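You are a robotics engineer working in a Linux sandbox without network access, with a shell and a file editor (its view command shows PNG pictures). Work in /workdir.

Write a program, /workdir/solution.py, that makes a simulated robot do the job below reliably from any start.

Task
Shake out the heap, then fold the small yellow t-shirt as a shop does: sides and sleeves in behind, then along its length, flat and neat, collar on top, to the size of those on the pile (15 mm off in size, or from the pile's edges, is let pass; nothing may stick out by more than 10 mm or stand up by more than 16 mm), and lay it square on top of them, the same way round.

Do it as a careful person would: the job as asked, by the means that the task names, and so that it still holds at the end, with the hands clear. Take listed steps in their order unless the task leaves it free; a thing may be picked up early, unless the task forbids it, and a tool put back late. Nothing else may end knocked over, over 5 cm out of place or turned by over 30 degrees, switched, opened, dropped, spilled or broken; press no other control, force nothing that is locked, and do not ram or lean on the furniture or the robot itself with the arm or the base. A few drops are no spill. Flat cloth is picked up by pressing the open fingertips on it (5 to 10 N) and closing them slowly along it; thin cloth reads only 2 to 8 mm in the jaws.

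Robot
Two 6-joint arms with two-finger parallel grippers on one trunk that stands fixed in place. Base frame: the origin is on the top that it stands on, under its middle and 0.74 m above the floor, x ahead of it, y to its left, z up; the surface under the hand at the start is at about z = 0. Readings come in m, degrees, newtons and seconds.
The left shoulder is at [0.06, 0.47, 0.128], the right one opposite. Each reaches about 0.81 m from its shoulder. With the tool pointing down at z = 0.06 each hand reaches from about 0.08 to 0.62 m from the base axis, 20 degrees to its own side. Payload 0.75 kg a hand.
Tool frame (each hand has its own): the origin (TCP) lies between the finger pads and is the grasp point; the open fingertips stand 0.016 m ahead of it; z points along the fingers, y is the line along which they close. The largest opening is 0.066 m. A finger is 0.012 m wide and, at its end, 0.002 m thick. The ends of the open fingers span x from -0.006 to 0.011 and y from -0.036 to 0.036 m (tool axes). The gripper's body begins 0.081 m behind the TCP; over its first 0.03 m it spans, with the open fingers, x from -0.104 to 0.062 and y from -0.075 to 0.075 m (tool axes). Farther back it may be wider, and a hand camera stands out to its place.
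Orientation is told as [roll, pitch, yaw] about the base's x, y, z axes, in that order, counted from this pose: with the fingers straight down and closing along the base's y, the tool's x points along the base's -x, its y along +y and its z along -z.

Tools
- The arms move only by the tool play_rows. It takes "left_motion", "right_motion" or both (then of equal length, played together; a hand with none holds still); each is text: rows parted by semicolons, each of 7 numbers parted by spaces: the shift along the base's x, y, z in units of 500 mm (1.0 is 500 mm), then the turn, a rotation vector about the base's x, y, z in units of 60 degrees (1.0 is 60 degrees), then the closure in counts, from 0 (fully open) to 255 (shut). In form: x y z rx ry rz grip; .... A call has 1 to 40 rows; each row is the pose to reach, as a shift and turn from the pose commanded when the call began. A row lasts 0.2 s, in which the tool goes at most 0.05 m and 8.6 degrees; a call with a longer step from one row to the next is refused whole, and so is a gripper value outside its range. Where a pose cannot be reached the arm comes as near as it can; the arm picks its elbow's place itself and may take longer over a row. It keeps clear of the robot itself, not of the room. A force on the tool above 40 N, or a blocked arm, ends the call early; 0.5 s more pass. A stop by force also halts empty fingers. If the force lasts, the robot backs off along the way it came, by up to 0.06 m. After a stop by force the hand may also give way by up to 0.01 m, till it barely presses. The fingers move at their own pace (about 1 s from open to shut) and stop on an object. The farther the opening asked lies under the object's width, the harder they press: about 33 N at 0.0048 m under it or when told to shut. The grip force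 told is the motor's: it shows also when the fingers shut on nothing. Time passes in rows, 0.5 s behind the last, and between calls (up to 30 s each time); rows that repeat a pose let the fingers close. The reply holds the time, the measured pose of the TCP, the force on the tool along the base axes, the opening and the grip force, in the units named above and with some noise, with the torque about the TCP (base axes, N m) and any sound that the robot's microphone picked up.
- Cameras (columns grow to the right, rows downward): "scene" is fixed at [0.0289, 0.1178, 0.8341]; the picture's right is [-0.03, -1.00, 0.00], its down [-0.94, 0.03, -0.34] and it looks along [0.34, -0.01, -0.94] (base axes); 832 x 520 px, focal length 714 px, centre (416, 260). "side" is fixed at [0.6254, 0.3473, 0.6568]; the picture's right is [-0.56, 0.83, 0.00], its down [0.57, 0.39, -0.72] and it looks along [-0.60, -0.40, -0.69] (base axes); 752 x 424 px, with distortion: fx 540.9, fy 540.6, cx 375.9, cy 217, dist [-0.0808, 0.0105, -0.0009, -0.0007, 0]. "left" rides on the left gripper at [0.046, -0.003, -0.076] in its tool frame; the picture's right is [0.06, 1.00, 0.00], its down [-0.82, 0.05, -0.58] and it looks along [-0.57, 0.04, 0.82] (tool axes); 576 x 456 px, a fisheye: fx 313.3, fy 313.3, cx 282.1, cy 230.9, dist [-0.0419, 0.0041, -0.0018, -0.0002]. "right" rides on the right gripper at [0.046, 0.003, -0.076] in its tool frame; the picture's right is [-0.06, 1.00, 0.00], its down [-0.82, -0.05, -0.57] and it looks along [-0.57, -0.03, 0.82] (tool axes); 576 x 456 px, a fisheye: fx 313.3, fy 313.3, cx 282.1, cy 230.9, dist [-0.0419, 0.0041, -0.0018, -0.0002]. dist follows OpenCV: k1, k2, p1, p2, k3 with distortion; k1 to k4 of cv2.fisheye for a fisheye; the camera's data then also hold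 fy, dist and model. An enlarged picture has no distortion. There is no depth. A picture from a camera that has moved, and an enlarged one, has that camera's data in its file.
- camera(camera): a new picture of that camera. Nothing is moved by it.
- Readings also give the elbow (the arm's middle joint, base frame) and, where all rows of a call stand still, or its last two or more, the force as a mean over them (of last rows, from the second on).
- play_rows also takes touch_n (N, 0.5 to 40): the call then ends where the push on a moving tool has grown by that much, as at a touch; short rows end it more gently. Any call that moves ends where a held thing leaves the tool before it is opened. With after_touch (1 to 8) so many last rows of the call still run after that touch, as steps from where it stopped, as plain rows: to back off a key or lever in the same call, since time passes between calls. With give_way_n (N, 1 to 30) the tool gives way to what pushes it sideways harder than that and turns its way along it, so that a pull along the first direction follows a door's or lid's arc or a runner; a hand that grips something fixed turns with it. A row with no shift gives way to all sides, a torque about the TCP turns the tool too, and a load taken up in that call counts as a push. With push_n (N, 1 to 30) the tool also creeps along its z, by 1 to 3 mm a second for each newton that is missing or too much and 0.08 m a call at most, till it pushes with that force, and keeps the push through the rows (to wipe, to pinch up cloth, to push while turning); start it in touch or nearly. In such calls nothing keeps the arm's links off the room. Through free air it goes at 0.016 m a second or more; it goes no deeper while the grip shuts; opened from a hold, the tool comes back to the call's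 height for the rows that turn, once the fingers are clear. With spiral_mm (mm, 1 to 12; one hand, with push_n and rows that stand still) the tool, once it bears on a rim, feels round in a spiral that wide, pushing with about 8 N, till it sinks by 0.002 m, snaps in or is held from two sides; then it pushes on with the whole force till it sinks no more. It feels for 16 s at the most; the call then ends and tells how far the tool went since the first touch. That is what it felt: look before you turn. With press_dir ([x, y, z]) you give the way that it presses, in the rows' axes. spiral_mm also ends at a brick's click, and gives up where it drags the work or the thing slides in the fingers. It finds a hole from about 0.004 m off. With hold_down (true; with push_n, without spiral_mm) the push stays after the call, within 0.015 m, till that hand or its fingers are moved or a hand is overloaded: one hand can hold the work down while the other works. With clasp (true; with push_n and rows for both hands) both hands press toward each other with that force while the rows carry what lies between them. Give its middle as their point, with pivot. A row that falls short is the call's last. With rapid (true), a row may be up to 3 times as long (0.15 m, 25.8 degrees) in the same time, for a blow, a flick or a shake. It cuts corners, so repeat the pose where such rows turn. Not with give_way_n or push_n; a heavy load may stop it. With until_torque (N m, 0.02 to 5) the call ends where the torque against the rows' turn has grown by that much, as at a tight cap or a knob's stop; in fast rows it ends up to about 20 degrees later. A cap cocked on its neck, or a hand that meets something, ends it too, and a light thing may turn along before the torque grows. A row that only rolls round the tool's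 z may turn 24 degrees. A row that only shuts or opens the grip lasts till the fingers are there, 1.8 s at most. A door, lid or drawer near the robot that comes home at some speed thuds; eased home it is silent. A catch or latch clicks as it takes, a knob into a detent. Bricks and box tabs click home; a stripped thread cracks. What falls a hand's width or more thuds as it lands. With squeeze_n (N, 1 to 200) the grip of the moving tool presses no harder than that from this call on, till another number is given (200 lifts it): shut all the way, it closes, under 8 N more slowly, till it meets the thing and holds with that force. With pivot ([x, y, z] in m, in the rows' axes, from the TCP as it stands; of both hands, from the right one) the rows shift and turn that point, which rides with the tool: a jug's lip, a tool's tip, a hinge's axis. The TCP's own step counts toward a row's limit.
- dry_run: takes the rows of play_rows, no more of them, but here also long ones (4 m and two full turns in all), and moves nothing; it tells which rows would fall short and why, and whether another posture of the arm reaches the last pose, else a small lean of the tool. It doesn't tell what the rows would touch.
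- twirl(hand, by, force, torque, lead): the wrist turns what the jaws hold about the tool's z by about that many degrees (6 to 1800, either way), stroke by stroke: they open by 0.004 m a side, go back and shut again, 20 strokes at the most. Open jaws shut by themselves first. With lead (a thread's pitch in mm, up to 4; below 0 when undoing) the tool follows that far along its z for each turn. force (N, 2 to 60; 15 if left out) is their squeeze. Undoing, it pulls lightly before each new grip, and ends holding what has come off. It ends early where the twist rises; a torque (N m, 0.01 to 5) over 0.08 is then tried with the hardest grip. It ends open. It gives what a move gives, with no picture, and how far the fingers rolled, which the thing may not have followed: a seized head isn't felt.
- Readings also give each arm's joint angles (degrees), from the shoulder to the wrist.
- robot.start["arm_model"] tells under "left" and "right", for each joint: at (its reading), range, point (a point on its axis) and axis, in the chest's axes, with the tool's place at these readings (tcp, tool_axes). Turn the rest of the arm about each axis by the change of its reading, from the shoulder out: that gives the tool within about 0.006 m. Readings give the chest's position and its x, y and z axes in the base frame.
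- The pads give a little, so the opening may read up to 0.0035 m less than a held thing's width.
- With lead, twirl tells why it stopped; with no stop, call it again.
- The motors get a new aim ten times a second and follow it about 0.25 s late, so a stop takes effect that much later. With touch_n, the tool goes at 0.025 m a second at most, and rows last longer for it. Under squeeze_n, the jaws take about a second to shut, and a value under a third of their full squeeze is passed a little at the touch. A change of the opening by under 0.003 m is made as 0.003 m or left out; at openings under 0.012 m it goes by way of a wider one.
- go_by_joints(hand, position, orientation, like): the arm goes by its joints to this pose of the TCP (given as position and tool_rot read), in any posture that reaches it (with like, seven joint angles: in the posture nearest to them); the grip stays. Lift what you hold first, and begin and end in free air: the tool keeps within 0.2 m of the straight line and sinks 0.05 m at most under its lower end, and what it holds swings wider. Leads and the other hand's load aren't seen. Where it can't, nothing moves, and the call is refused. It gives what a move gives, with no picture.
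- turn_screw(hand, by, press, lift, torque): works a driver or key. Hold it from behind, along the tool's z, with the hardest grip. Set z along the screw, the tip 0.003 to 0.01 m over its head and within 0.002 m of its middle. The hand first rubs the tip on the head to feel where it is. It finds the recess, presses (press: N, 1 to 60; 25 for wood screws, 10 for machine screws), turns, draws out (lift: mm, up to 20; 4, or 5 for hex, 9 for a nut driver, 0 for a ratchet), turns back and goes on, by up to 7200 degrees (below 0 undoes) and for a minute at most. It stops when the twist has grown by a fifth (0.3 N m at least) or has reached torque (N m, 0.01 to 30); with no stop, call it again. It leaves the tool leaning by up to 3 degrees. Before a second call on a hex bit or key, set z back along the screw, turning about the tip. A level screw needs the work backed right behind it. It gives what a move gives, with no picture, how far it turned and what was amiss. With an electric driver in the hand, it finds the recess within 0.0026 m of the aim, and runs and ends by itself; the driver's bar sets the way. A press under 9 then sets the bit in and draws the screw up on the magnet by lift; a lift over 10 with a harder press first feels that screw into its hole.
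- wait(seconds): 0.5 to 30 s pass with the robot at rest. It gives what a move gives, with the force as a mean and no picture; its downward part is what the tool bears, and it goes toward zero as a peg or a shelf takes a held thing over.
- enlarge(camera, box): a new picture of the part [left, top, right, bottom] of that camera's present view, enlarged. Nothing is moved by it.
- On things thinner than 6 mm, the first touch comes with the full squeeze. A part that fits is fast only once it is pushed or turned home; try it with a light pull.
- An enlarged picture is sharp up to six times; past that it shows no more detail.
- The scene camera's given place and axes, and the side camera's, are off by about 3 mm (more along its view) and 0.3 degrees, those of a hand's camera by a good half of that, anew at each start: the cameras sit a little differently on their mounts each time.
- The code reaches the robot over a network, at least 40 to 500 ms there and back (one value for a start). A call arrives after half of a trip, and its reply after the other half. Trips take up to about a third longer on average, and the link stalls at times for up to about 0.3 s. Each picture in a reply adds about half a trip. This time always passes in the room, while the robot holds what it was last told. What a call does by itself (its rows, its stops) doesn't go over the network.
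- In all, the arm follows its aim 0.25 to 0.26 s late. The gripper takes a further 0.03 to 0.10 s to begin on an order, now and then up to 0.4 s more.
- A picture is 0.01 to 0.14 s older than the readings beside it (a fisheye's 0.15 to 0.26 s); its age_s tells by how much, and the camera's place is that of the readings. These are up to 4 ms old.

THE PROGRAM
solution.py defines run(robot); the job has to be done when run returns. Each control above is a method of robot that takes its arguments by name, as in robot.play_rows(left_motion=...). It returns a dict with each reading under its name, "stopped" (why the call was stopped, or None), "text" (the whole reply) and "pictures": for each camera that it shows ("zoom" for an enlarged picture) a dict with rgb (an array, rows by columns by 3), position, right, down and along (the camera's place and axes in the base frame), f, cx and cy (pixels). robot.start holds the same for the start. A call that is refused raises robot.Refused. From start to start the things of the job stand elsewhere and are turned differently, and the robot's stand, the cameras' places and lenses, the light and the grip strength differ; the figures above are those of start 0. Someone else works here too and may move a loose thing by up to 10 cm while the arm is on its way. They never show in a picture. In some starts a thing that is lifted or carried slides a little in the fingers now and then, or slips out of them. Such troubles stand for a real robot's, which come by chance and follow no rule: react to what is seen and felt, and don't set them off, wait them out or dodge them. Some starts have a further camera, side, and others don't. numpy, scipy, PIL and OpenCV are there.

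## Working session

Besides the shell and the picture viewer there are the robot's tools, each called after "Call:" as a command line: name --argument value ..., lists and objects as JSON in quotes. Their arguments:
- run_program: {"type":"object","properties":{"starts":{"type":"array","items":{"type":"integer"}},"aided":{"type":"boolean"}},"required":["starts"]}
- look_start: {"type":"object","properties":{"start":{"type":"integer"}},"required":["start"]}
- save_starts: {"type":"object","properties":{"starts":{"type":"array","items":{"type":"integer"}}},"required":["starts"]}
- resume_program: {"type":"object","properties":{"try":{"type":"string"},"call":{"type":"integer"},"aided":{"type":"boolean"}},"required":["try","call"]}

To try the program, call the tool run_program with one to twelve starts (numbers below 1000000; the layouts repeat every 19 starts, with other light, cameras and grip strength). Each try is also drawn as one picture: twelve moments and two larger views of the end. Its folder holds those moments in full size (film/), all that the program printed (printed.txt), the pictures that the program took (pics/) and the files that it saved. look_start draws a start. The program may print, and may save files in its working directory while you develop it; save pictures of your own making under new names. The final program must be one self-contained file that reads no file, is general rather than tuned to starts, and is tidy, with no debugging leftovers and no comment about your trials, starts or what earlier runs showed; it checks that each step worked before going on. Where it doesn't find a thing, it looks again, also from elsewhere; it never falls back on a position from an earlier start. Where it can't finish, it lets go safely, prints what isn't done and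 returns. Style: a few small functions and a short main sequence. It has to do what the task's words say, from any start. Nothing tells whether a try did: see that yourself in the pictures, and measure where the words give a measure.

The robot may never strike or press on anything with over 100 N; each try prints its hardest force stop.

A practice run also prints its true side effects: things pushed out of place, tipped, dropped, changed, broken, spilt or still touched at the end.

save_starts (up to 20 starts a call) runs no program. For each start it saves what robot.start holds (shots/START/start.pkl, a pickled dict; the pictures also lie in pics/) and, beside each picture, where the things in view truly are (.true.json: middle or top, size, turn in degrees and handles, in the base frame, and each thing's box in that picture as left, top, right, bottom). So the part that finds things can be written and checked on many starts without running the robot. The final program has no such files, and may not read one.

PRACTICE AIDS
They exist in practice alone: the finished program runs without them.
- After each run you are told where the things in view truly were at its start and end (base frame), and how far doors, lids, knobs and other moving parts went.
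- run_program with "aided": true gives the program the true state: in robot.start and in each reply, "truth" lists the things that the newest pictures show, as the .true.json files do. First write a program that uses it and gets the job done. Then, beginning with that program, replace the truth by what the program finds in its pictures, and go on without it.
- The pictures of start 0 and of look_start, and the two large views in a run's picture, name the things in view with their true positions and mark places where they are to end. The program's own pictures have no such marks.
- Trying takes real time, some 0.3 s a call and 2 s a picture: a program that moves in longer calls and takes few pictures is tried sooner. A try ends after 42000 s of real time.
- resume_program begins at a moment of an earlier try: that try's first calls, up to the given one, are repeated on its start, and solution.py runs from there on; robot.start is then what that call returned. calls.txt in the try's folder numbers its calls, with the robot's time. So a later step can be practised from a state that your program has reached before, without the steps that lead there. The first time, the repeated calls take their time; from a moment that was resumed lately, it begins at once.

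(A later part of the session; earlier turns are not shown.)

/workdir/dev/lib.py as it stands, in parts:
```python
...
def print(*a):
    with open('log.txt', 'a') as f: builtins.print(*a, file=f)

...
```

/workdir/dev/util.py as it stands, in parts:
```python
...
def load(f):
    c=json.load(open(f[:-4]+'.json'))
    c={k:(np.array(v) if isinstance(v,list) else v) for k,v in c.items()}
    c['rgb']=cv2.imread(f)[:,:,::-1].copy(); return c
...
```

View /workdir/dev/m.png

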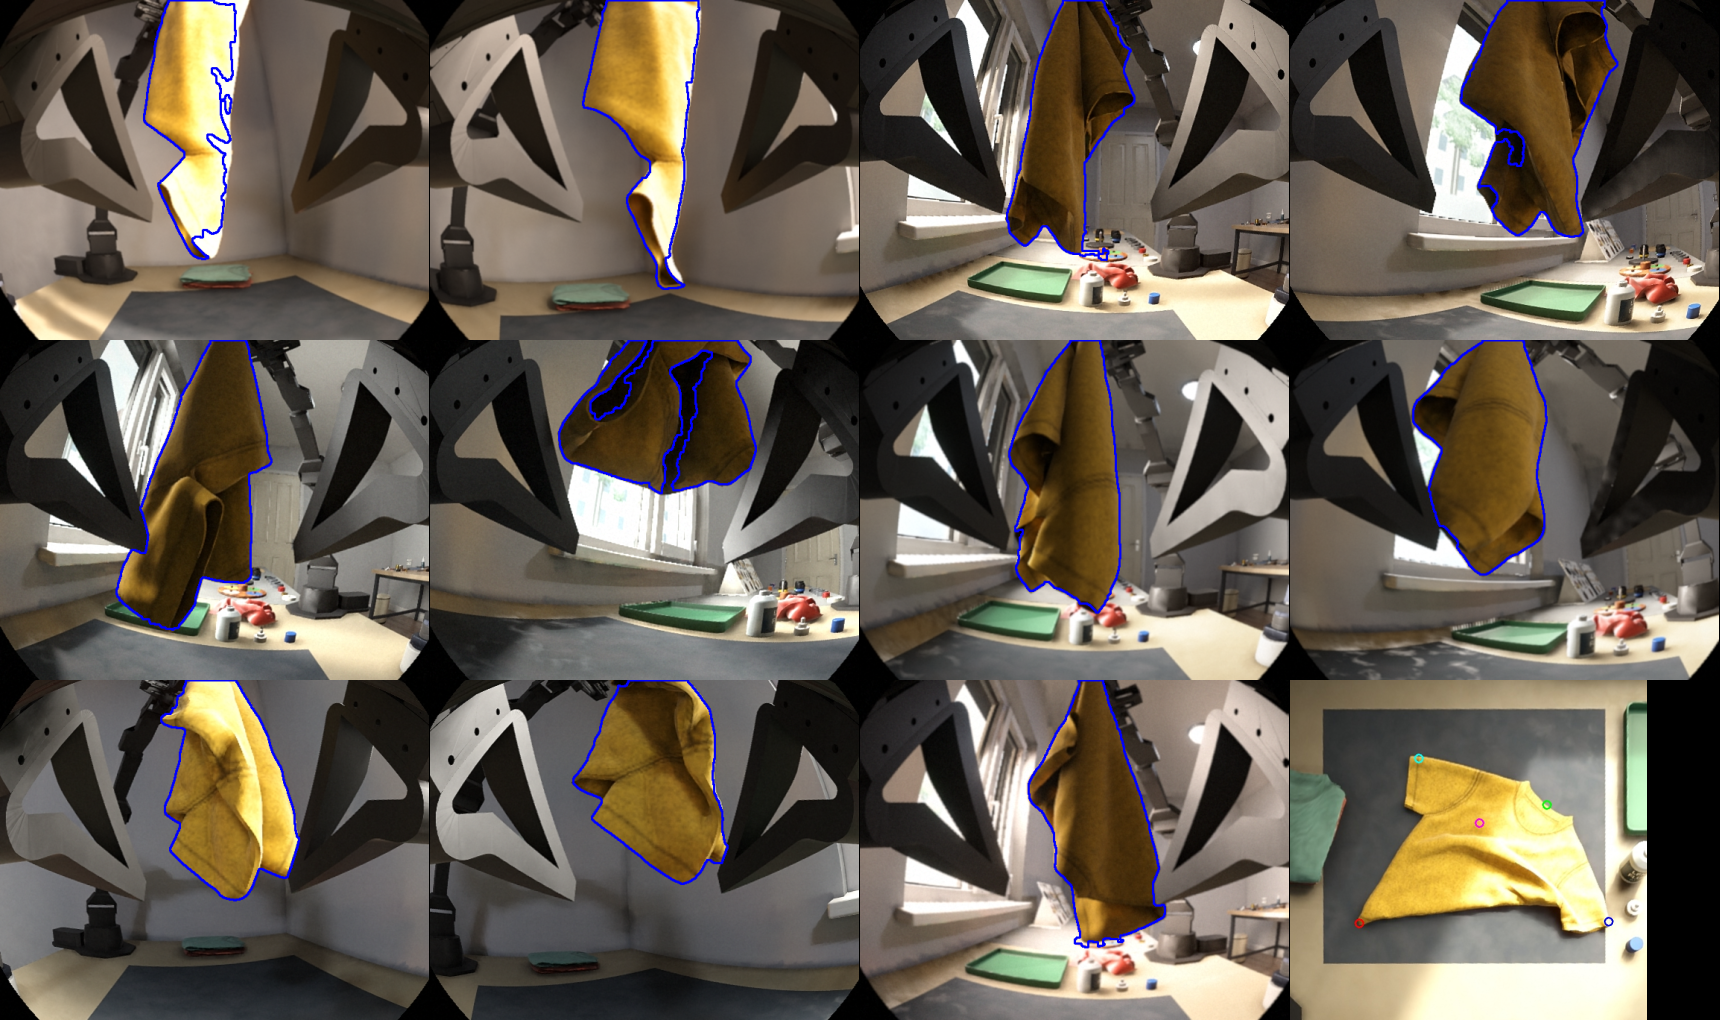

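```bash
cd /workdir && cat dev/lib.py && cat dev/e3.py
```

```text
import time
import cv2
import numpy as np
from scipy import ndimage
from scipy.spatial.transform import Rotation as Rot

HANDS = ('left', 'right')
UP = np.array([0.0, 0.0, 1.0])
TIP = 0.016
T0 = time.time()
import builtins
def print(*a):
    with open('log.txt', 'a') as f: builtins.print(*a, file=f)

def unit(v):
    v = np.asarray(v, float)
    return v / (np.linalg.norm(v) + 1e-12)

def heading(v):
    return np.degrees(np.arctan2(v[1], v[0]))

def toward(deg):
    return np.array([np.cos(np.radians(deg)), np.sin(np.radians(deg))])

def at(xy, z):
    return np.array([xy[0], xy[1], z], float)

def turn(yaw, lean=0.0, lean_to=None):
    d = toward(yaw if lean_to is None else lean_to)
    return Rot.from_rotvec(np.radians(lean) * np.array([d[1], -d[0], 0])) * Rot.from_euler('z', yaw, degrees=True)

class Arms:
    def __init__(self, robot, model=None):
        self.robot, self.last = robot, robot.start
        s = robot.start
        self.shoulder = {'left': np.array([0.06, 0.47, 0.128]), 'right': np.array([0.06, -0.47, 0.128])}
        if 'left_position' not in s:
            s = self.last = robot.wait(seconds=0.5)
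        self.pose = {h: self.measured(h) for h in HANDS}
        self.grip = {h: 0 if s[h + '_grip_width'] > 0.02 else 255 for h in HANDS}

    def measured(self, h):
        return np.array(self.last[h + '_position']), Rot.from_euler('xyz', self.last[h + '_tool_rot'], degrees=True)

    def azimuth(self, h, p):
        return heading(np.asarray(p)[:2] - self.shoulder[h][:2])

    def reaches(self, h, p, rot):
        z = rot.apply(-UP)
        w = p - 0.2 * z - self.shoulder[h]
        d = np.linalg.norm(w)
        if not 0.15 < d < 0.59:
            return False
        rise = np.arcsin(w[2] / d) + np.arccos((0.306 ** 2 + d * d - 0.09) / (0.612 * d))
        fore = unit(w - 0.306 * at(unit(w[:2]) * np.cos(rise), np.sin(rise)))
        return np.radians(12) < rise < np.radians(175) and fore @ z > np.cos(np.radians(120))

    def easy(self, h, p, yaw=None, least=0):
        p = np.asarray(p, float)
        az = self.azimuth(h, p)
        for lean in range(least, 100, 3):
            rot = turn(az if yaw is None else yaw, lean, az)
            if self.reaches(h, p, rot):
                return p, rot
        raise RuntimeError(f'{h} cannot reach {p}')

    def log(self, tag, r, hands):
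        extra = [l for l in r['text'].split('\n') if not l.startswith(('left_', 'right_', 'chest', 'time_s')) and 'joints allow' not in l]
        print(f"[{r['time_s']:.1f}s real {time.time()-T0:.0f}] {tag}", *extra)
        for h in hands:
            print('    ', h, 'cmd', np.round(self.pose[h][0], 4), 'err mm', np.round(1000 * (self.measured(h)[0] - self.pose[h][0]), 1), 'F', r[h + '_ft_force'], 'w', r[h + '_grip_width'], r[h + '_finger_force'])

    def jump(self, h, pose):
        self.last = self.robot.go_by_joints(hand=h, position=[float(v) for v in pose[0]], orientation=[float(v) for v in pose[1].as_euler('xyz', degrees=True)])
        self.pose[h] = pose
        self.log('jump', self.last, [h])

    def play(self, rows, tag='', **opts):
        """rows: hand -> list of (p, rot, grip)"""
        n = len(next(iter(rows.values())))
        for i in range(0, n, 40):
            text = {}
            for h, rs in rows.items():
                p0, r0 = self.pose[h]
                text[h + '_motion'] = '; '.join(' '.join(f'{v:.5f}' for v in [*(p - p0) / 0.5, *(r * r0.inv()).as_rotvec(degrees=True) / 60]) + f' {g:.0f}' for p, r, g in rs[i:i + 40])
            self.last = self.robot.play_rows(**text, **opts)
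            for h, rs in rows.items():
                p, r, self.grip[h] = rs[i:i + 40][-1]
                self.pose[h] = p, r
            self.log(tag + f' ({n} rows)', self.last, rows)
        return self.last

    def move(self, ways, step=0.045, tag='', deg=8.0, **opts):
        """ways: hand -> list of (p, rot[, grip])"""
        rows = {h: [(*self.pose[h], self.grip[h])] for h in ways}
        steps = np.broadcast_to(step, len(next(iter(ways.values()))))
        for k, st in enumerate(steps):
            legs = {h: (rows[h][-1], ways[h][k]) for h in ways}
            n = max(1, *(int(np.ceil(max(np.linalg.norm(b[0] - a[0]) / st, np.degrees((b[1] * a[1].inv()).magnitude()) / deg))) for a, b in legs.values()))
            for h, (a, b) in legs.items():
                rv = (b[1] * a[1].inv()).as_rotvec()
                g = b[2] if len(b) > 2 else a[2]
                rows[h] += [(a[0] + (b[0] - a[0]) * t, Rot.from_rotvec(rv * t) * a[1], g) for t in np.arange(1, n + 1) / n]
        return self.play({h: r[1:] for h, r in rows.items()}, tag, **opts)

PARK = {'left': (np.array([0.2, 0.4, 0.2]), turn(-30)), 'right': (np.array([0.2, -0.28, 0.2]), turn(50))}

def shirt_truth(r):
    for t in r.get('truth', []):
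        if 'yellow' in t['name']:
            print('   truth', t['own_corners'], 'neck', t['neck'], 'open', t['lies_open'], 'top', t['top_z'])
            return t

def project(cam, pts):
    d = np.asarray(pts, float) - cam['position']
    x, y, z = d @ cam['right'], d @ cam['down'], d @ cam['along']
    if cam.get('model') == 'fisheye':
        r = np.hypot(x, y) + 1e-9
        a = np.arctan2(r, z)
        s = a * np.polyval([*cam['dist'][::-1], 1], a * a) / r
    else:
        s = 1 / np.maximum(z, 1e-3)
    return np.stack([cam['f'] * x * s + cam['cx'], cam['f'] * y * s + cam['cy']], -1)

def rays(cam, uv):
    q = (np.asarray(uv, float) - [cam['cx'], cam['cy']]) / cam['f']
    r = np.linalg.norm(q, axis=-1, keepdims=True) + 1e-9
    if cam.get('model') == 'fisheye':
        a = np.linspace(0, 1.5, 200)
        a = np.interp(r, a * np.polyval([*cam['dist'][::-1], 1], a * a), a)
    else:
        a = np.arctan(r)
    return (q / r * np.sin(a)) @ np.array([cam['right'], cam['down']]) + np.cos(a) * cam['along']

RES, X1, Y1, ROWS, COLS = 0.001, 0.70, 0.62, 660, 860

def cell(xy):
    xy = np.asarray(xy, float)
    return np.stack([(Y1 - xy[..., 1]) / RES, (X1 - xy[..., 0]) / RES], -1)

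def place(uv):
    uv = np.asarray(uv, float)
    return np.stack([X1 - uv[..., 1] * RES, Y1 - uv[..., 0] * RES], -1)

GRID = place(np.dstack(np.meshgrid(np.arange(COLS), np.arange(ROWS))))

def plan_view(cam, z=0.0):
    uv = project(cam, np.dstack([GRID, np.full((ROWS, COLS), z)])).astype('f4')
    return cv2.remap(cam['rgb'], uv, None, cv2.INTER_LINEAR)

def yellow(rgb, plain=False):
    """plain: where the background is known to be grey"""
    r, g, b = cv2.GaussianBlur(rgb, (0, 0), 1).astype('f4').transpose(2, 0, 1)
    tint = (np.minimum(r, g) - b) / (np.maximum(r, g) + 12) * ((g > 0.45 * r) & (g < 1.1 * r))
    sure = tint > 0.38
    maybe = sure | plain & ((tint > 0.24) | (r > 240) & (tint > 0.07))
    maybe = cv2.morphologyEx(maybe.astype('u1'), cv2.MORPH_OPEN, np.ones((3, 3)))
    n, parts = cv2.connectedComponents(cv2.morphologyEx(maybe, cv2.MORPH_CLOSE, np.ones((5, 5))))
    keep = np.bincount(parts[sure], minlength=n) > np.maximum(150, 0.2 * np.bincount(parts.ravel()))
    keep[0] = False
    return ndimage.binary_fill_holes(keep[parts])

def outline(mask):
    return max(cv2.findContours(mask.astype('u1'), cv2.RETR_EXTERNAL, cv2.CHAIN_APPROX_NONE)[0], key=cv2.contourArea)[:, 0]

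ONMAT = (np.abs(GRID - [0.405, 0.085]) < [0.215, 0.24]).all(-1)
NLOOK = [0]
def look(robot, z=0.004):
    r = robot.camera(camera='scene')
    t = shirt_truth(r)
    top = plan_view(r['pictures']['scene'], z)
    c = place(outline(yellow(top, ONMAT)))
    im = top[:, :, ::-1].copy()
    if t:
        for p, col in zip(t['own_corners'] + [t['neck']], [(0, 0, 255), (255, 0, 255), (255, 0, 0), (255, 255, 0), (0, 255, 0)]):
            cv2.circle(im, tuple(int(v) for v in cell(p[:2])), 7, col, 2)
    cv2.imwrite(f'top{NLOOK[0]:02d}.jpg', im[20:620, 230:])
    NLOOK[0] += 1
    return c, t


OTHER = {'left': 'right', 'right': 'left'}
SIDE = {'left': 1, 'right': -1}

def pinch(A, spots, force=6, g=70):
    low = {h: A.easy(h, at(xy, 0.03)) for h, xy in spots.items()}
    low = {h: (at(spots[h], 0.003) - TIP * r.apply(-UP), r) for h, (p, r) in low.items()}
    A.move({h: [(*A.easy(h, p + 0.1 * UP), g), (p, r, g)] for h, (p, r) in low.items()}, step=[0.048, 0.025], tag='down')
    A.play({h: [(p, r, g)] * 2 + [(p, r, 255)] for h, (p, r) in low.items()}, tag='pinch', push_n=force)

def nearest_true(t, p):
    if not t: return ''
    d = np.array(t['own_corners'] + [t['neck']]) - p
    k = np.argmin(np.linalg.norm(d, axis=1))
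    return ['hem0', 'hem1', 'sl1', 'sl0', 'neck'][k] + str(np.round(d[k] * 1000).astype(int).tolist())

HANG = np.array([0.36, 0.0, 0.57])

def lowest(robot, h, guess):
    r = robot.camera(camera=h)
    cam = r['pictures'][h]
    d = rays(cam, yellow(cam['rgb']))
    n = at(unit((guess - cam['position'])[:2]), 0)
    pts = cam['position'] + d * (((guess - cam['position']) @ n) / (d @ n))[:, None]
    tip = pts[np.argmin(pts[:, 2])]
    near = pts[(np.linalg.norm(pts - tip, axis=1) < 0.035) & (pts[:, 2] < tip[2] + 0.02)]
    tip = at(near.mean(0), tip[2])
    t = shirt_truth(r)
    print('  lowest', np.round(tip, 3), nearest_true(t, tip))
    return tip, cam['position'], t

def regrasp(A, holder, k):
    robot, h = A.robot, OTHER[holder]
    az = A.azimuth(h, HANG)
    a1 = az - 30 * SIDE[h]
    view = (at(HANG[:2] - 0.16 * toward(a1), 0.22), turn(a1, 65))
    top = A.easy(holder, HANG)
    if A.grip[h]:
        mid = A.easy(h, (0.3, SIDE[h] * 0.14, 0.4), least=70)
        A.move({holder: [A.easy(holder, (0.34, -SIDE[h] * 0.04, 0.4), least=70)] * 2, h: [mid, (*mid, 0)]}, tag='swap')
    elif A.pose[holder][0][2] < 0.2:
        A.move({holder: [A.easy(holder, (0.35, 0.06, 0.3))], h: [A.easy(h, (0.25, SIDE[h] * 0.25, 0.22), least=30)]}, tag='up')
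    A.move({holder: [top], h: [(*view, 0)]}, tag='hang')
    dip = (top[0] - 0.11 * UP, top[1])
    A.move({holder: [dip, top, dip, top] + [top] * 7}, step=0.14, rapid=True, tag='shake')
    t1, c1, _ = lowest(robot, h, HANG)
    rot, way = turn(az, 72), at(toward(az), 0)
    A.move({h: [(t1 - 0.11 * way + 0.02 * UP, rot)] * 3}, tag='near')
    t2, c2, t = lowest(robot, h, t1)
    s = np.linalg.solve(np.c_[(t2 - c2)[:2], (c1 - t1)[:2]], (c1 - c2)[:2])[0]
    tip = c2 + np.clip(s, 0.7, 1.3) * (t2 - c2)
    print('  TIP', np.round(tip, 3), round(s, 2), nearest_true(t, tip), 'held', nearest_true(t, A.measured(holder)[0]), 'L', np.round(np.linalg.norm(A.measured(holder)[0] - tip), 3))
    goal = tip + 0.008 * way + 0.024 * UP
    A.move({h: [(goal - 0.06 * way - 0.03 * UP, rot), (goal - 0.03 * UP, rot), (goal + 0.008 * UP, rot)]}, step=0.025, tag='in')
    r = robot.camera(camera=h)
    A.move({h: [(*A.pose[h], 255)]}, tag='shut')
    r2 = robot.camera(camera=h)
    cv2.imwrite(f'grab{k:02d}.jpg', np.hstack([x['pictures'][h]['rgb'][::-1, 440:130:-1, ::-1][70:400] for x in (r, r2)]))
    span = np.linalg.norm(A.measured(holder)[0] - A.measured(h)[0])
    print('  GOT', A.last[h + '_grip_width'], nearest_true(shirt_truth(r2), A.measured(h)[0]), 'span', round(span, 3), 'miss', np.round(A.measured(h)[0] - goal, 3))
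    if A.last[h + '_grip_width'] < 0.0012:
        A.move({h: [(*A.pose[h], 0)]})
        return 0
    return span

def run(robot):
    A = Arms(robot)
    for h in HANDS:
        A.jump(h, PARK[h])
    A.move({'right': [(*PARK['right'], 255)]}, tag='empty')
    A.move({'right': [(*PARK['right'], 0)]})
    c, t = look(robot)
    tip = c[np.argmax(np.linalg.norm(c - c.mean(0), axis=1))]
    near = c[np.linalg.norm(c - tip, axis=1) < 0.04].mean(0)
    pinch(A, {'left': tip + 0.015 * unit(near - tip)})
    holder, n = 'left', 0
    for k in range(7):
        span = regrasp(A, holder, k)
        if span:
            holder, n = OTHER[holder], n + 1
            if n >= 3 and span > 0.36 or n == 5: break
    if not span: return
    def both(x, z, w=span / 2, y=0.06): return {h: A.easy(h, (x, y + SIDE[h] * w, z), yaw=-SIDE[h] * 75, least=0) for h in HANDS}
    def go(pts, **kw): A.move({h: [both(*p)[h] for p in pts] for h in HANDS}, **kw)
    A.move({h: [A.easy(h, (0.38, 0.03 + SIDE[h] * 0.15, 0.38), yaw=-SIDE[h] * 65, least=45)] for h in HANDS}, tag='level')
    go([(0.42, 0.38), (0.42, 0.38)], tag='spread')
    go([(0.48, 0.32), (0.38, 0.4), (0.48, 0.32), (0.38, 0.4), (0.45, 0.36), (0.45, 0.36)], step=0.14, deg=24, rapid=True, tag='shake')
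    go([(0.56, 0.33), (0.56, 0.33)], tag='out')
    robot.camera(camera='scene')
    go([(0.42, 0.2), (0.27, 0.06), (0.24, 0.03)], tag='lay', step=0.04)
    A.move({h: [(*A.pose[h], 60), (A.pose[h][0] + 0.12 * UP, A.pose[h][1]), PARK[h]] for h in HANDS}, tag='off')
    look(robot)
```

```bash
cd /workdir && cat dev/fake.py dev/t2.py dev/util.py dev/mont.py dev/tops.py; ls runs; ls dev
```

```text
"""Kinematic stand-in: checks row limits and reach, replays a start picture."""
import sys,pickle,os,builtins
sys.path.insert(0,'/workdir')
import numpy as np
from scipy.spatial.transform import Rotation as Rot
import solution as S
class Fake:
    class Refused(Exception): pass
    def __init__(s,i):
        s.start=pickle.load(open(f'/workdir/shots/{i}/start.pkl','rb')); s.st={k:v for k,v in s.start.items() if k!='pictures'}; s.A=S.Arms(s)
    def get(s,h): return np.array(s.st[h+'_position']),Rot.from_euler('xyz',s.st[h+'_tool_rot'],degrees=True)
    def put(s,h,p,r): s.st[h+'_position']=list(p); s.st[h+'_tool_rot']=list(r.as_euler('xyz',degrees=True))
    def go_by_joints(s,hand,position,orientation,**k):
        s.put(hand,position,Rot.from_euler('xyz',orientation,degrees=True)); return dict(s.st)
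    def wait(s,seconds): return dict(s.st)
    def play_rows(s,rapid=False,**k):
        for h in S.HANDS:
            if h+'_motion' not in k: continue
            p0,r0=pp,pr=s.get(h); rows=k[h+'_motion'].split(';'); assert len(rows)<=40
            for row in rows:
                v=np.array(row.split(),float); p=p0+v[:3]*.5; r=Rot.from_rotvec(v[3:6]*60,degrees=True)*r0
                m=3 if rapid else 1
                assert np.linalg.norm(p-pp)<=.05*m and np.degrees((r*pr.inv()).magnitude())<=8.6*m
                if not s.A.reaches(h,p,r): builtins.print('  tight',round(s.st['time_s']),h,np.round(p,3),np.round(r.apply([0,0,-1]),2))
                pp,pr=p,r
            s.put(h,p,r); s.st[h+'_grip_width']=max(.003,.066*(1-v[6]/255))
        s.st['time_s']+=.2*len(rows)+.7
        return dict(s.st)
    def camera(s,camera):
        c=dict(s.start['pictures'][camera])
        if camera in S.HANDS:
            p,r=s.get(camera); r0=Rot.from_euler('xyz',s.start[camera+'_tool_rot'],degrees=True); d=r*r0.inv()
            c['position']=p+d.apply(c['position']-s.start[camera+'_position'])
            for k in('right','down','along'): c[k]=d.apply(c[k])
            import cv2
            im=np.zeros_like(c['rgb']); cv2.fillPoly(im,[S.project(c,[[.37,.01,.14],[.4,0,.25],[.32,0,.25]]).astype('i4')],(200,160,20)); c['rgb']=im
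        return {'pictures':{camera:c}}
if __name__=='__main__':
    os.makedirs('/tmp/fk',exist_ok=True); os.chdir('/tmp/fk'); f=Fake(6); S.run(f); builtins.print('time',f.st['time_s'])
import pickle,sys,builtins
from lib import *
from mont import mont
from scipy.optimize import minimize
from scipy.ndimage import map_coordinates
print=builtins.print
C=np.array([[.18,-.165],[.18,.335],[.63,.335],[.63,-.165]])
t=np.linspace(0.02,.98,60)[:,None]
P=np.vstack([C[i]*(1-t)+C[(i+1)%4]*t for i in range(4)])
N=np.vstack([np.tile(n,(60,1)) for n in [(-1,0),(0,1),(1,0),(0,-1)]])
z=lambda a:np.c_[a,np.zeros(len(a))]
def mod(c,x):
    R=Rot.from_rotvec(x[:3],degrees=True); c=dict(c)
    for k in('right','down','along'): c[k]=R.apply(c[k])
    c['position']=c['position']+x[3:]*0.005
    return c
ims=[]
for i in range(0,8):
    s=pickle.load(open(f'shots/{i}/start.pkl','rb'))
    for h in HANDS:
        c=s['pictures'][h]; f=c['rgb'].astype('f4'); g=np.log((f[...,0]+8)/(f[...,2]+8))
        x=np.zeros(6)
        for sg,d in[(8,.015),(4,.008),(1.5,.003)]:
            gb=cv2.GaussianBlur(np.clip(g,-.15,.3),(0,0),sg)
            def cost(x):
                m=mod(c,x); a=project(m,z(P+N*d)); b=project(m,z(P-N*d))
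                return -(map_coordinates(gb,a.T[::-1],order=1,mode='nearest')-map_coordinates(gb,b.T[::-1],order=1,mode='nearest')).mean()+1e-4*(x[3:]**2).sum()*sg
            x=minimize(cost,x,method='BFGS',options={'eps':.05}).x
        m=mod(c,x); R=Rot.from_rotvec(x[:3],degrees=True)
        tcp=np.array(s[h+'_position']); 
        print(i,h,np.round(x[:3],1),np.round(x[3:]*5,1),'tcp',np.round(1000*(m['position']+R.apply(tcp-c['position'])-tcp),1))
        im=c['rgb'][:,:,::-1].copy()
        for cc,col in((c,(0,0,255)),(m,(0,255,0))):
            for p in project(cc,z(P)): cv2.circle(im,tuple(int(v) for v in p),2,col,-1)
        ims.append(im)
mont(ims[:10],'dev/m.png',5,360,285)
import json,cv2,glob,numpy as np
def load(f):
    c=json.load(open(f[:-4]+'.json'))
    c={k:(np.array(v) if isinstance(v,list) else v) for k,v in c.items()}
    c['rgb']=cv2.imread(f)[:,:,::-1].copy(); return c
def pics(run,s,cam): return sorted(glob.glob(f'/workdir/runs/{run}_start{s}/pics/*_{cam}.png'))
import sys,cv2,numpy as np
def mont(files,out,cols=2,w=832,h=None):
    ims=[]
    for f in files:
        im=cv2.imread(f) if isinstance(f,str) else f
        hh=h or int(w*520/832)
        s=min(w/im.shape[1],hh/im.shape[0])
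        im=cv2.resize(im,(int(im.shape[1]*s),int(im.shape[0]*s)),interpolation=cv2.INTER_AREA if s<1 else cv2.INTER_CUBIC)
        c=np.zeros((hh,w,3),np.uint8); c[:im.shape[0],:im.shape[1]]=im
        if isinstance(f,str): cv2.putText(c,f.replace('runs/','').replace('/pics','').replace('.png','').replace('.jpg','').replace('start','s'),(3,13),0,0.45,(0,255,0),1)
        ims.append(c)
    while len(ims)%cols: ims.append(ims[0]*0)
    cv2.imwrite(out,np.vstack([np.hstack(ims[i:i+cols]) for i in range(0,len(ims),cols)]))
if __name__=='__main__':
    wh=sys.argv[2].split('x')
    mont(sys.argv[3:],'/workdir/dev/m.png',int(sys.argv[1]),int(wh[0]),int(wh[1]) if len(wh)>1 else None)
import sys,glob,cv2,numpy as np
from mont import mont
run=sys.argv[1]; w=int(sys.argv[2]); pat=sys.argv[3] if len(sys.argv)>3 else 'top*.jpg'
ds=sorted(glob.glob(f'runs/{run}_start*'),key=lambda d:int(d.split('start')[1].split('_')[0]))
fs=[sorted(glob.glob(d+'/'+pat)) for d in ds]
n=max(map(len,fs))
im=cv2.imread([f for f in fs if f][0][0]); h=int(w*im.shape[0]/im.shape[1])
blank=np.zeros((h,w,3),'u1')
mont([f[i] if i<len(f) else blank for i in range(n) for f in fs],'/workdir/dev/m.png',len(fs),w,h)
002_start6
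003_start6
005_start1
005_start3
005_start6
005_start8
006_start0
006_start1
006_start13
006_start16
006_start3
006_start6
006_start8
006_start9
007_start0
007_start1
007_start11
007_start13
007_start16
007_start2
007_start3
007_start5
007_start6
007_start7
007_start8
007_start9
e1.py
e2.py
e3.py
fake.py
lib.py
m.png
m0.png
m1.png
mont.py
t1.py
t2.py
t3.py
tops.py
util.py
```

```bash
cd /workdir && cat dev/e2.py | tail -40 && python dev/tops.py 006 240 && python -c "
import cv2; print(cv2.imread('dev/m.png').shape)"
```

```text
def pinch(A, spots, force=6, g=70):
    low = {h: A.easy(h, at(xy, 0.03)) for h, xy in spots.items()}
    low = {h: (at(spots[h], 0.003) - TIP * r.apply(-UP), r) for h, (p, r) in low.items()}
    A.move({h: [(*A.easy(h, p + 0.1 * UP), g), (p, r, g)] for h, (p, r) in low.items()}, step=[0.048, 0.025], tag='down')
    A.play({h: [(p, r, g)] * 2 + [(p, r, 255)] for h, (p, r) in low.items()}, tag='pinch', push_n=force)

def run(robot):
    A = Arms(robot)
    for h in HANDS:
        A.jump(h, PARK[h])
    e = lambda *p: A.easy('left', p)
    er = lambda *p: A.easy('right', p)
    c, t = look(robot)
    ref = c.mean(0)
    for k in range(3):
        tip = c[np.argmax(np.linalg.norm(c - ref, axis=1))]
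        near = c[np.linalg.norm(c - tip, axis=1) < 0.04].mean(0)
        pinch(A, {'left': tip + 0.015 * unit(near - tip)})
        A.move({'left': [e(*c.mean(0), 0.28), e(0.27, 0.0, 0.55), e(0.2, -0.11, 0.53), e(0.2, -0.11, 0.5)]}, tag='lift')
        ref = np.array([0.58, 0.21])
        A.move({'left': [e(0.32, -0.01, 0.38), e(0.45, 0.1, 0.21), e(*ref, 0.04), (*e(*ref, 0.04), 60), e(*ref, 0.13), PARK['left']]}, step=0.04, tag='lay')
        c, t = look(robot)
    for k in range(2):
        a, b = sorted((np.array(p[:2]) for p in t['own_corners'][:2]), key=lambda p: np.linalg.norm(p - [0.06, -0.47]))
        cen = np.array(t['centre'][:2])
        if np.linalg.norm(a - b) < 0.15: return
        pinch(A, {'right': a + 0.015 * unit(cen - a), 'left': b + 0.015 * unit(cen - b)})
        w = 0.12
        def both(x, z, y=0.05): return {'left': A.easy('left', (x, y + w, z), least=15), 'right': A.easy('right', (x, y - w, z), least=15)}
        def go(pts, **kw): A.move({h: [both(*p)[h] for p in pts] for h in HANDS}, **kw)
        A.move({h: [A.easy(h, A.pose[h][0] + 0.08 * UP)] for h in HANDS})
        go([(0.3, 0.3), (0.2, 0.48), (0.2, 0.48)], tag='up')
        go([(0.25, 0.4), (0.2, 0.48), (0.25, 0.4), (0.2, 0.48), (0.17, 0.44), (0.17, 0.44)], step=0.14, deg=24, rapid=True, tag='shake')
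        go([(0.3, 0.28), (0.52, 0.05), (0.54, 0.03)], tag='lay', step=0.04)
        A.move({h: [(*A.pose[h], 60), A.easy(h, A.pose[h][0] + 0.1 * UP), PARK[h]] for h in HANDS}, tag='off')
        c, t = look(robot)
        robot.enlarge(camera='scene', box=[230, 70, 700, 420])
(1368, 1920, 3)
```

View /workdir/dev/m.png

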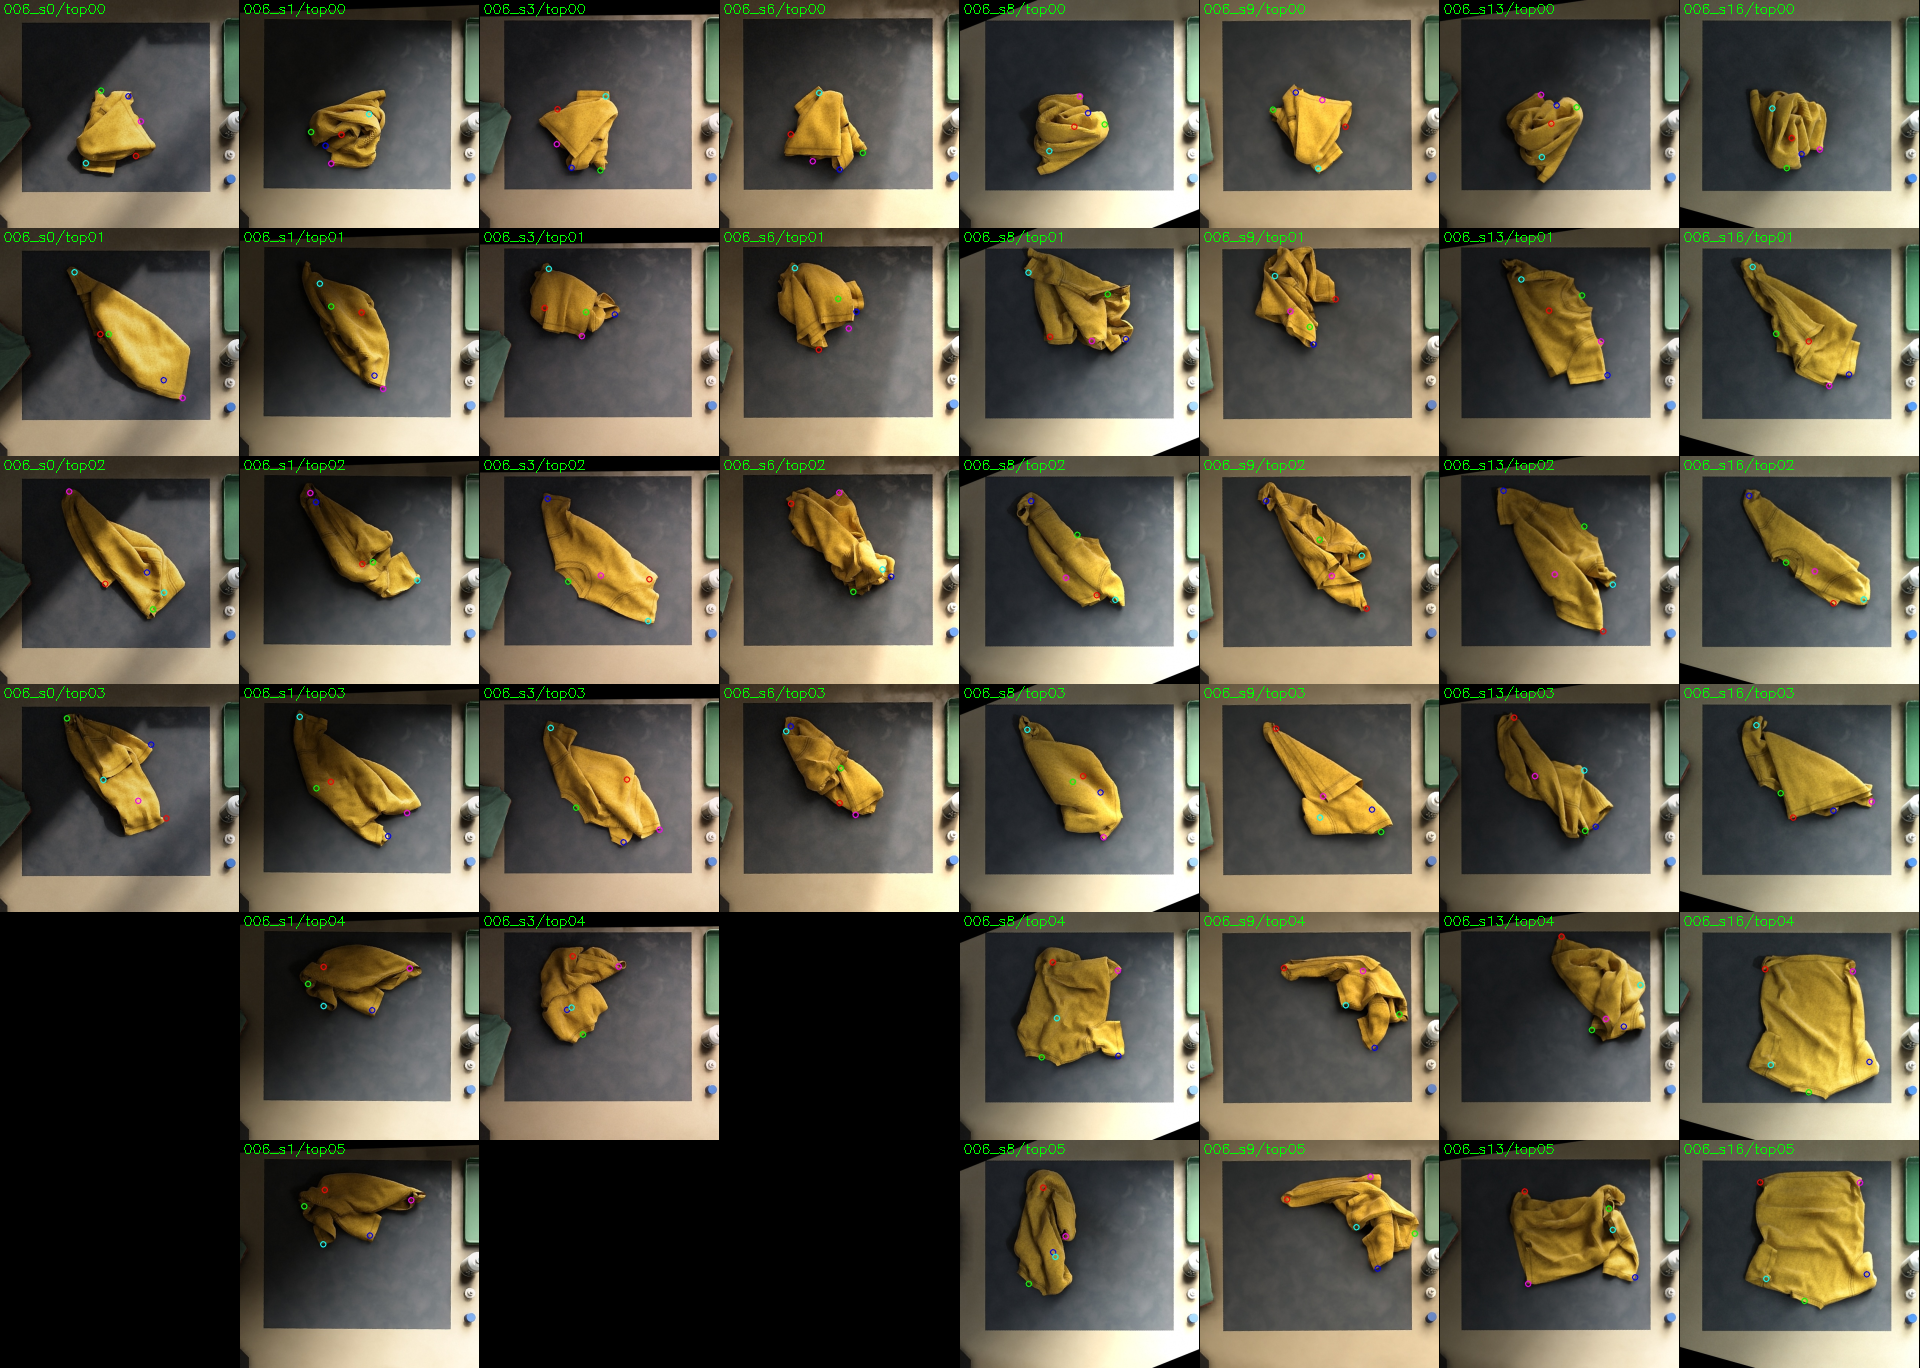

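```bash
cd /workdir && python dev/mont.py 2 900x857 runs/007_start7/top01.jpg runs/006_start16/top05.jpg; tail -3 runs/007_start7/log.txt; python - <<'E'
import pickle
s=pickle.load(open('shots/0/start.pkl','rb'))
print(s['arm_model']['left'])
print([t for t in s.get('truth',[])][:3])
E
cat shots/0/pics/000_scene.true.json | head -c 1800
```

```text
     left cmd [0.2 0.4 0.2] err mm [11.2  7.6 -4.4] F [3.2, -0.9, 2.3] w 0.0507 0.0
     right cmd [ 0.2  -0.28  0.2 ] err mm [ 7.7 -4.5 -5.8] F [3.4, 3.7, 0.4] w 0.0511 0.1
   truth [[0.25, 0.268, 0.003], [0.427, 0.055, 0.002], [0.253, -0.173, 0.008], [0.541, 0.162, 0.006]] neck [0.459, -0.064, 0.002] open 0.69 top 0.031
{'at': [49.05, -2.98, 0.0, 80.38, 0.06, 103.48, 49.02], 'range': [[-175.0, 175.0], [-104.0, 70.0], [0.0, 0.0], [2.0, 178.0], [-175.0, 175.0], [-105.0, 126.0], [-175.0, 175.0]], 'point': [[0.06, 0.47, -0.048], [0.06, 0.47, 0.0], [0.06, 0.47, 0.0], [0.0888, 0.4369, 0.3027], [0.2167, 0.2894, 0.3463], [0.2806, 0.2157, 0.3682], [0.2795, 0.2169, 0.2634]], 'axis': [[0.0, 0.0, -1.0], [0.7553, 0.6554, 0.0], [0.0, 0.0, 0.0], [0.7553, 0.6554, 0.0], [-0.6396, 0.7371, -0.2181], [0.7555, 0.6552, -0.0011], [0.011, -0.011, 0.9999]], 'slides': [False, False, False, False, False, False, False], 'tcp': [0.2785, 0.2179, 0.1684], 'tool_axes': [[-0.9999, -0.0001, 0.0102], [0.0, 0.9999, 0.011], [-0.0102, 0.011, -0.9999]]}
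[]
{"time_s": 0.0, "things": [{"name": "small yellow t-shirt", "centre": [0.334, 0.095, 0.023], "corners": [[0.283, -0.011, 0.004], [0.433, 0.041, 0.022], [0.442, 0.134, 0.012], [0.239, 0.17, 0.005]], "top_z": 0.059, "own_corners": [[0.269, 0.032, 0.002], [0.36, 0.019, 0.014], [0.426, 0.051, 0.01], [0.25, 0.163, 0.001]], "lies_open": 0.24, "neck": [0.441, 0.124, 0.013], "box": [351, 181, 522, 348]}, {"name": "lens fluid bottle", "centre": [0.345, -0.217, 0.037], "size": [0.048, 0.048, 0.074], "yaw": -90.0, "tilt": 0, "foot_top_z": [0.0, 0.074], "box": [653, 230, 709, 266]}, {"name": "white dropper nozzle", "centre": [0.275, -0.217, 0.014], "size": [0.027, 0.027, 0.028], "yaw": 90.0, "tilt": 0, "foot_top_z": [0.0, 0.028], "box": [670, 289, 696, 313]}, {"name": "blue dropper cap", "centre": [0.21, -0.217, 0.01], "size": [0.024, 0.024, 0.02], "yaw": 90.0, "tilt": 0, "foot_top_z": [0.0, 0.02], "box": [680, 341, 706, 364]}, {"name": "folded green t-shirt", "centre": [0.339, 0.412, 0.03], "size": [0.18, 0.199, 0.02], "yaw": -125.0, "tilt": 0, "foot_top_z": [0.02, 0.041], "box": [65, 212, 254, 355]}, {"name": "folded orange t-shirt", "centre": [0.34, 0.416, 0.01], "size": [0.18, 0.199, 0.02], "yaw": -128.0, "tilt": 0, "foot_top_z": [-0.002, 0.022], "box": [190, 223, 256, 324]}, {"name": "green tray", "centre": [0.515, -0.31, 0.011], "size": [0.222, 0.222, 0.022], "yaw": -90.0, "tilt": 0, "foot_top_z": [0.0, 0.022], "box": [629, 48, 829, 200]}, {"name": "red cloth", "centre": [0.301, -0.399, 0.017], "corners": [[0.217, -0.335, 0.01], [0.283, -0.527, 0.001], [0.393, -0.484, 0.006], [0.282, -0.297, 0.008]], "top_z": 0.052, "own_corners": [[0.217, -0.335, 0.01], [0.269, -0.381, 0.001], [0.283, -0.527, 0.001], [0.404, -0.385, 0.001]], "lies_open": 0.29, "box": [749, 203, 832, 343]}]}
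```

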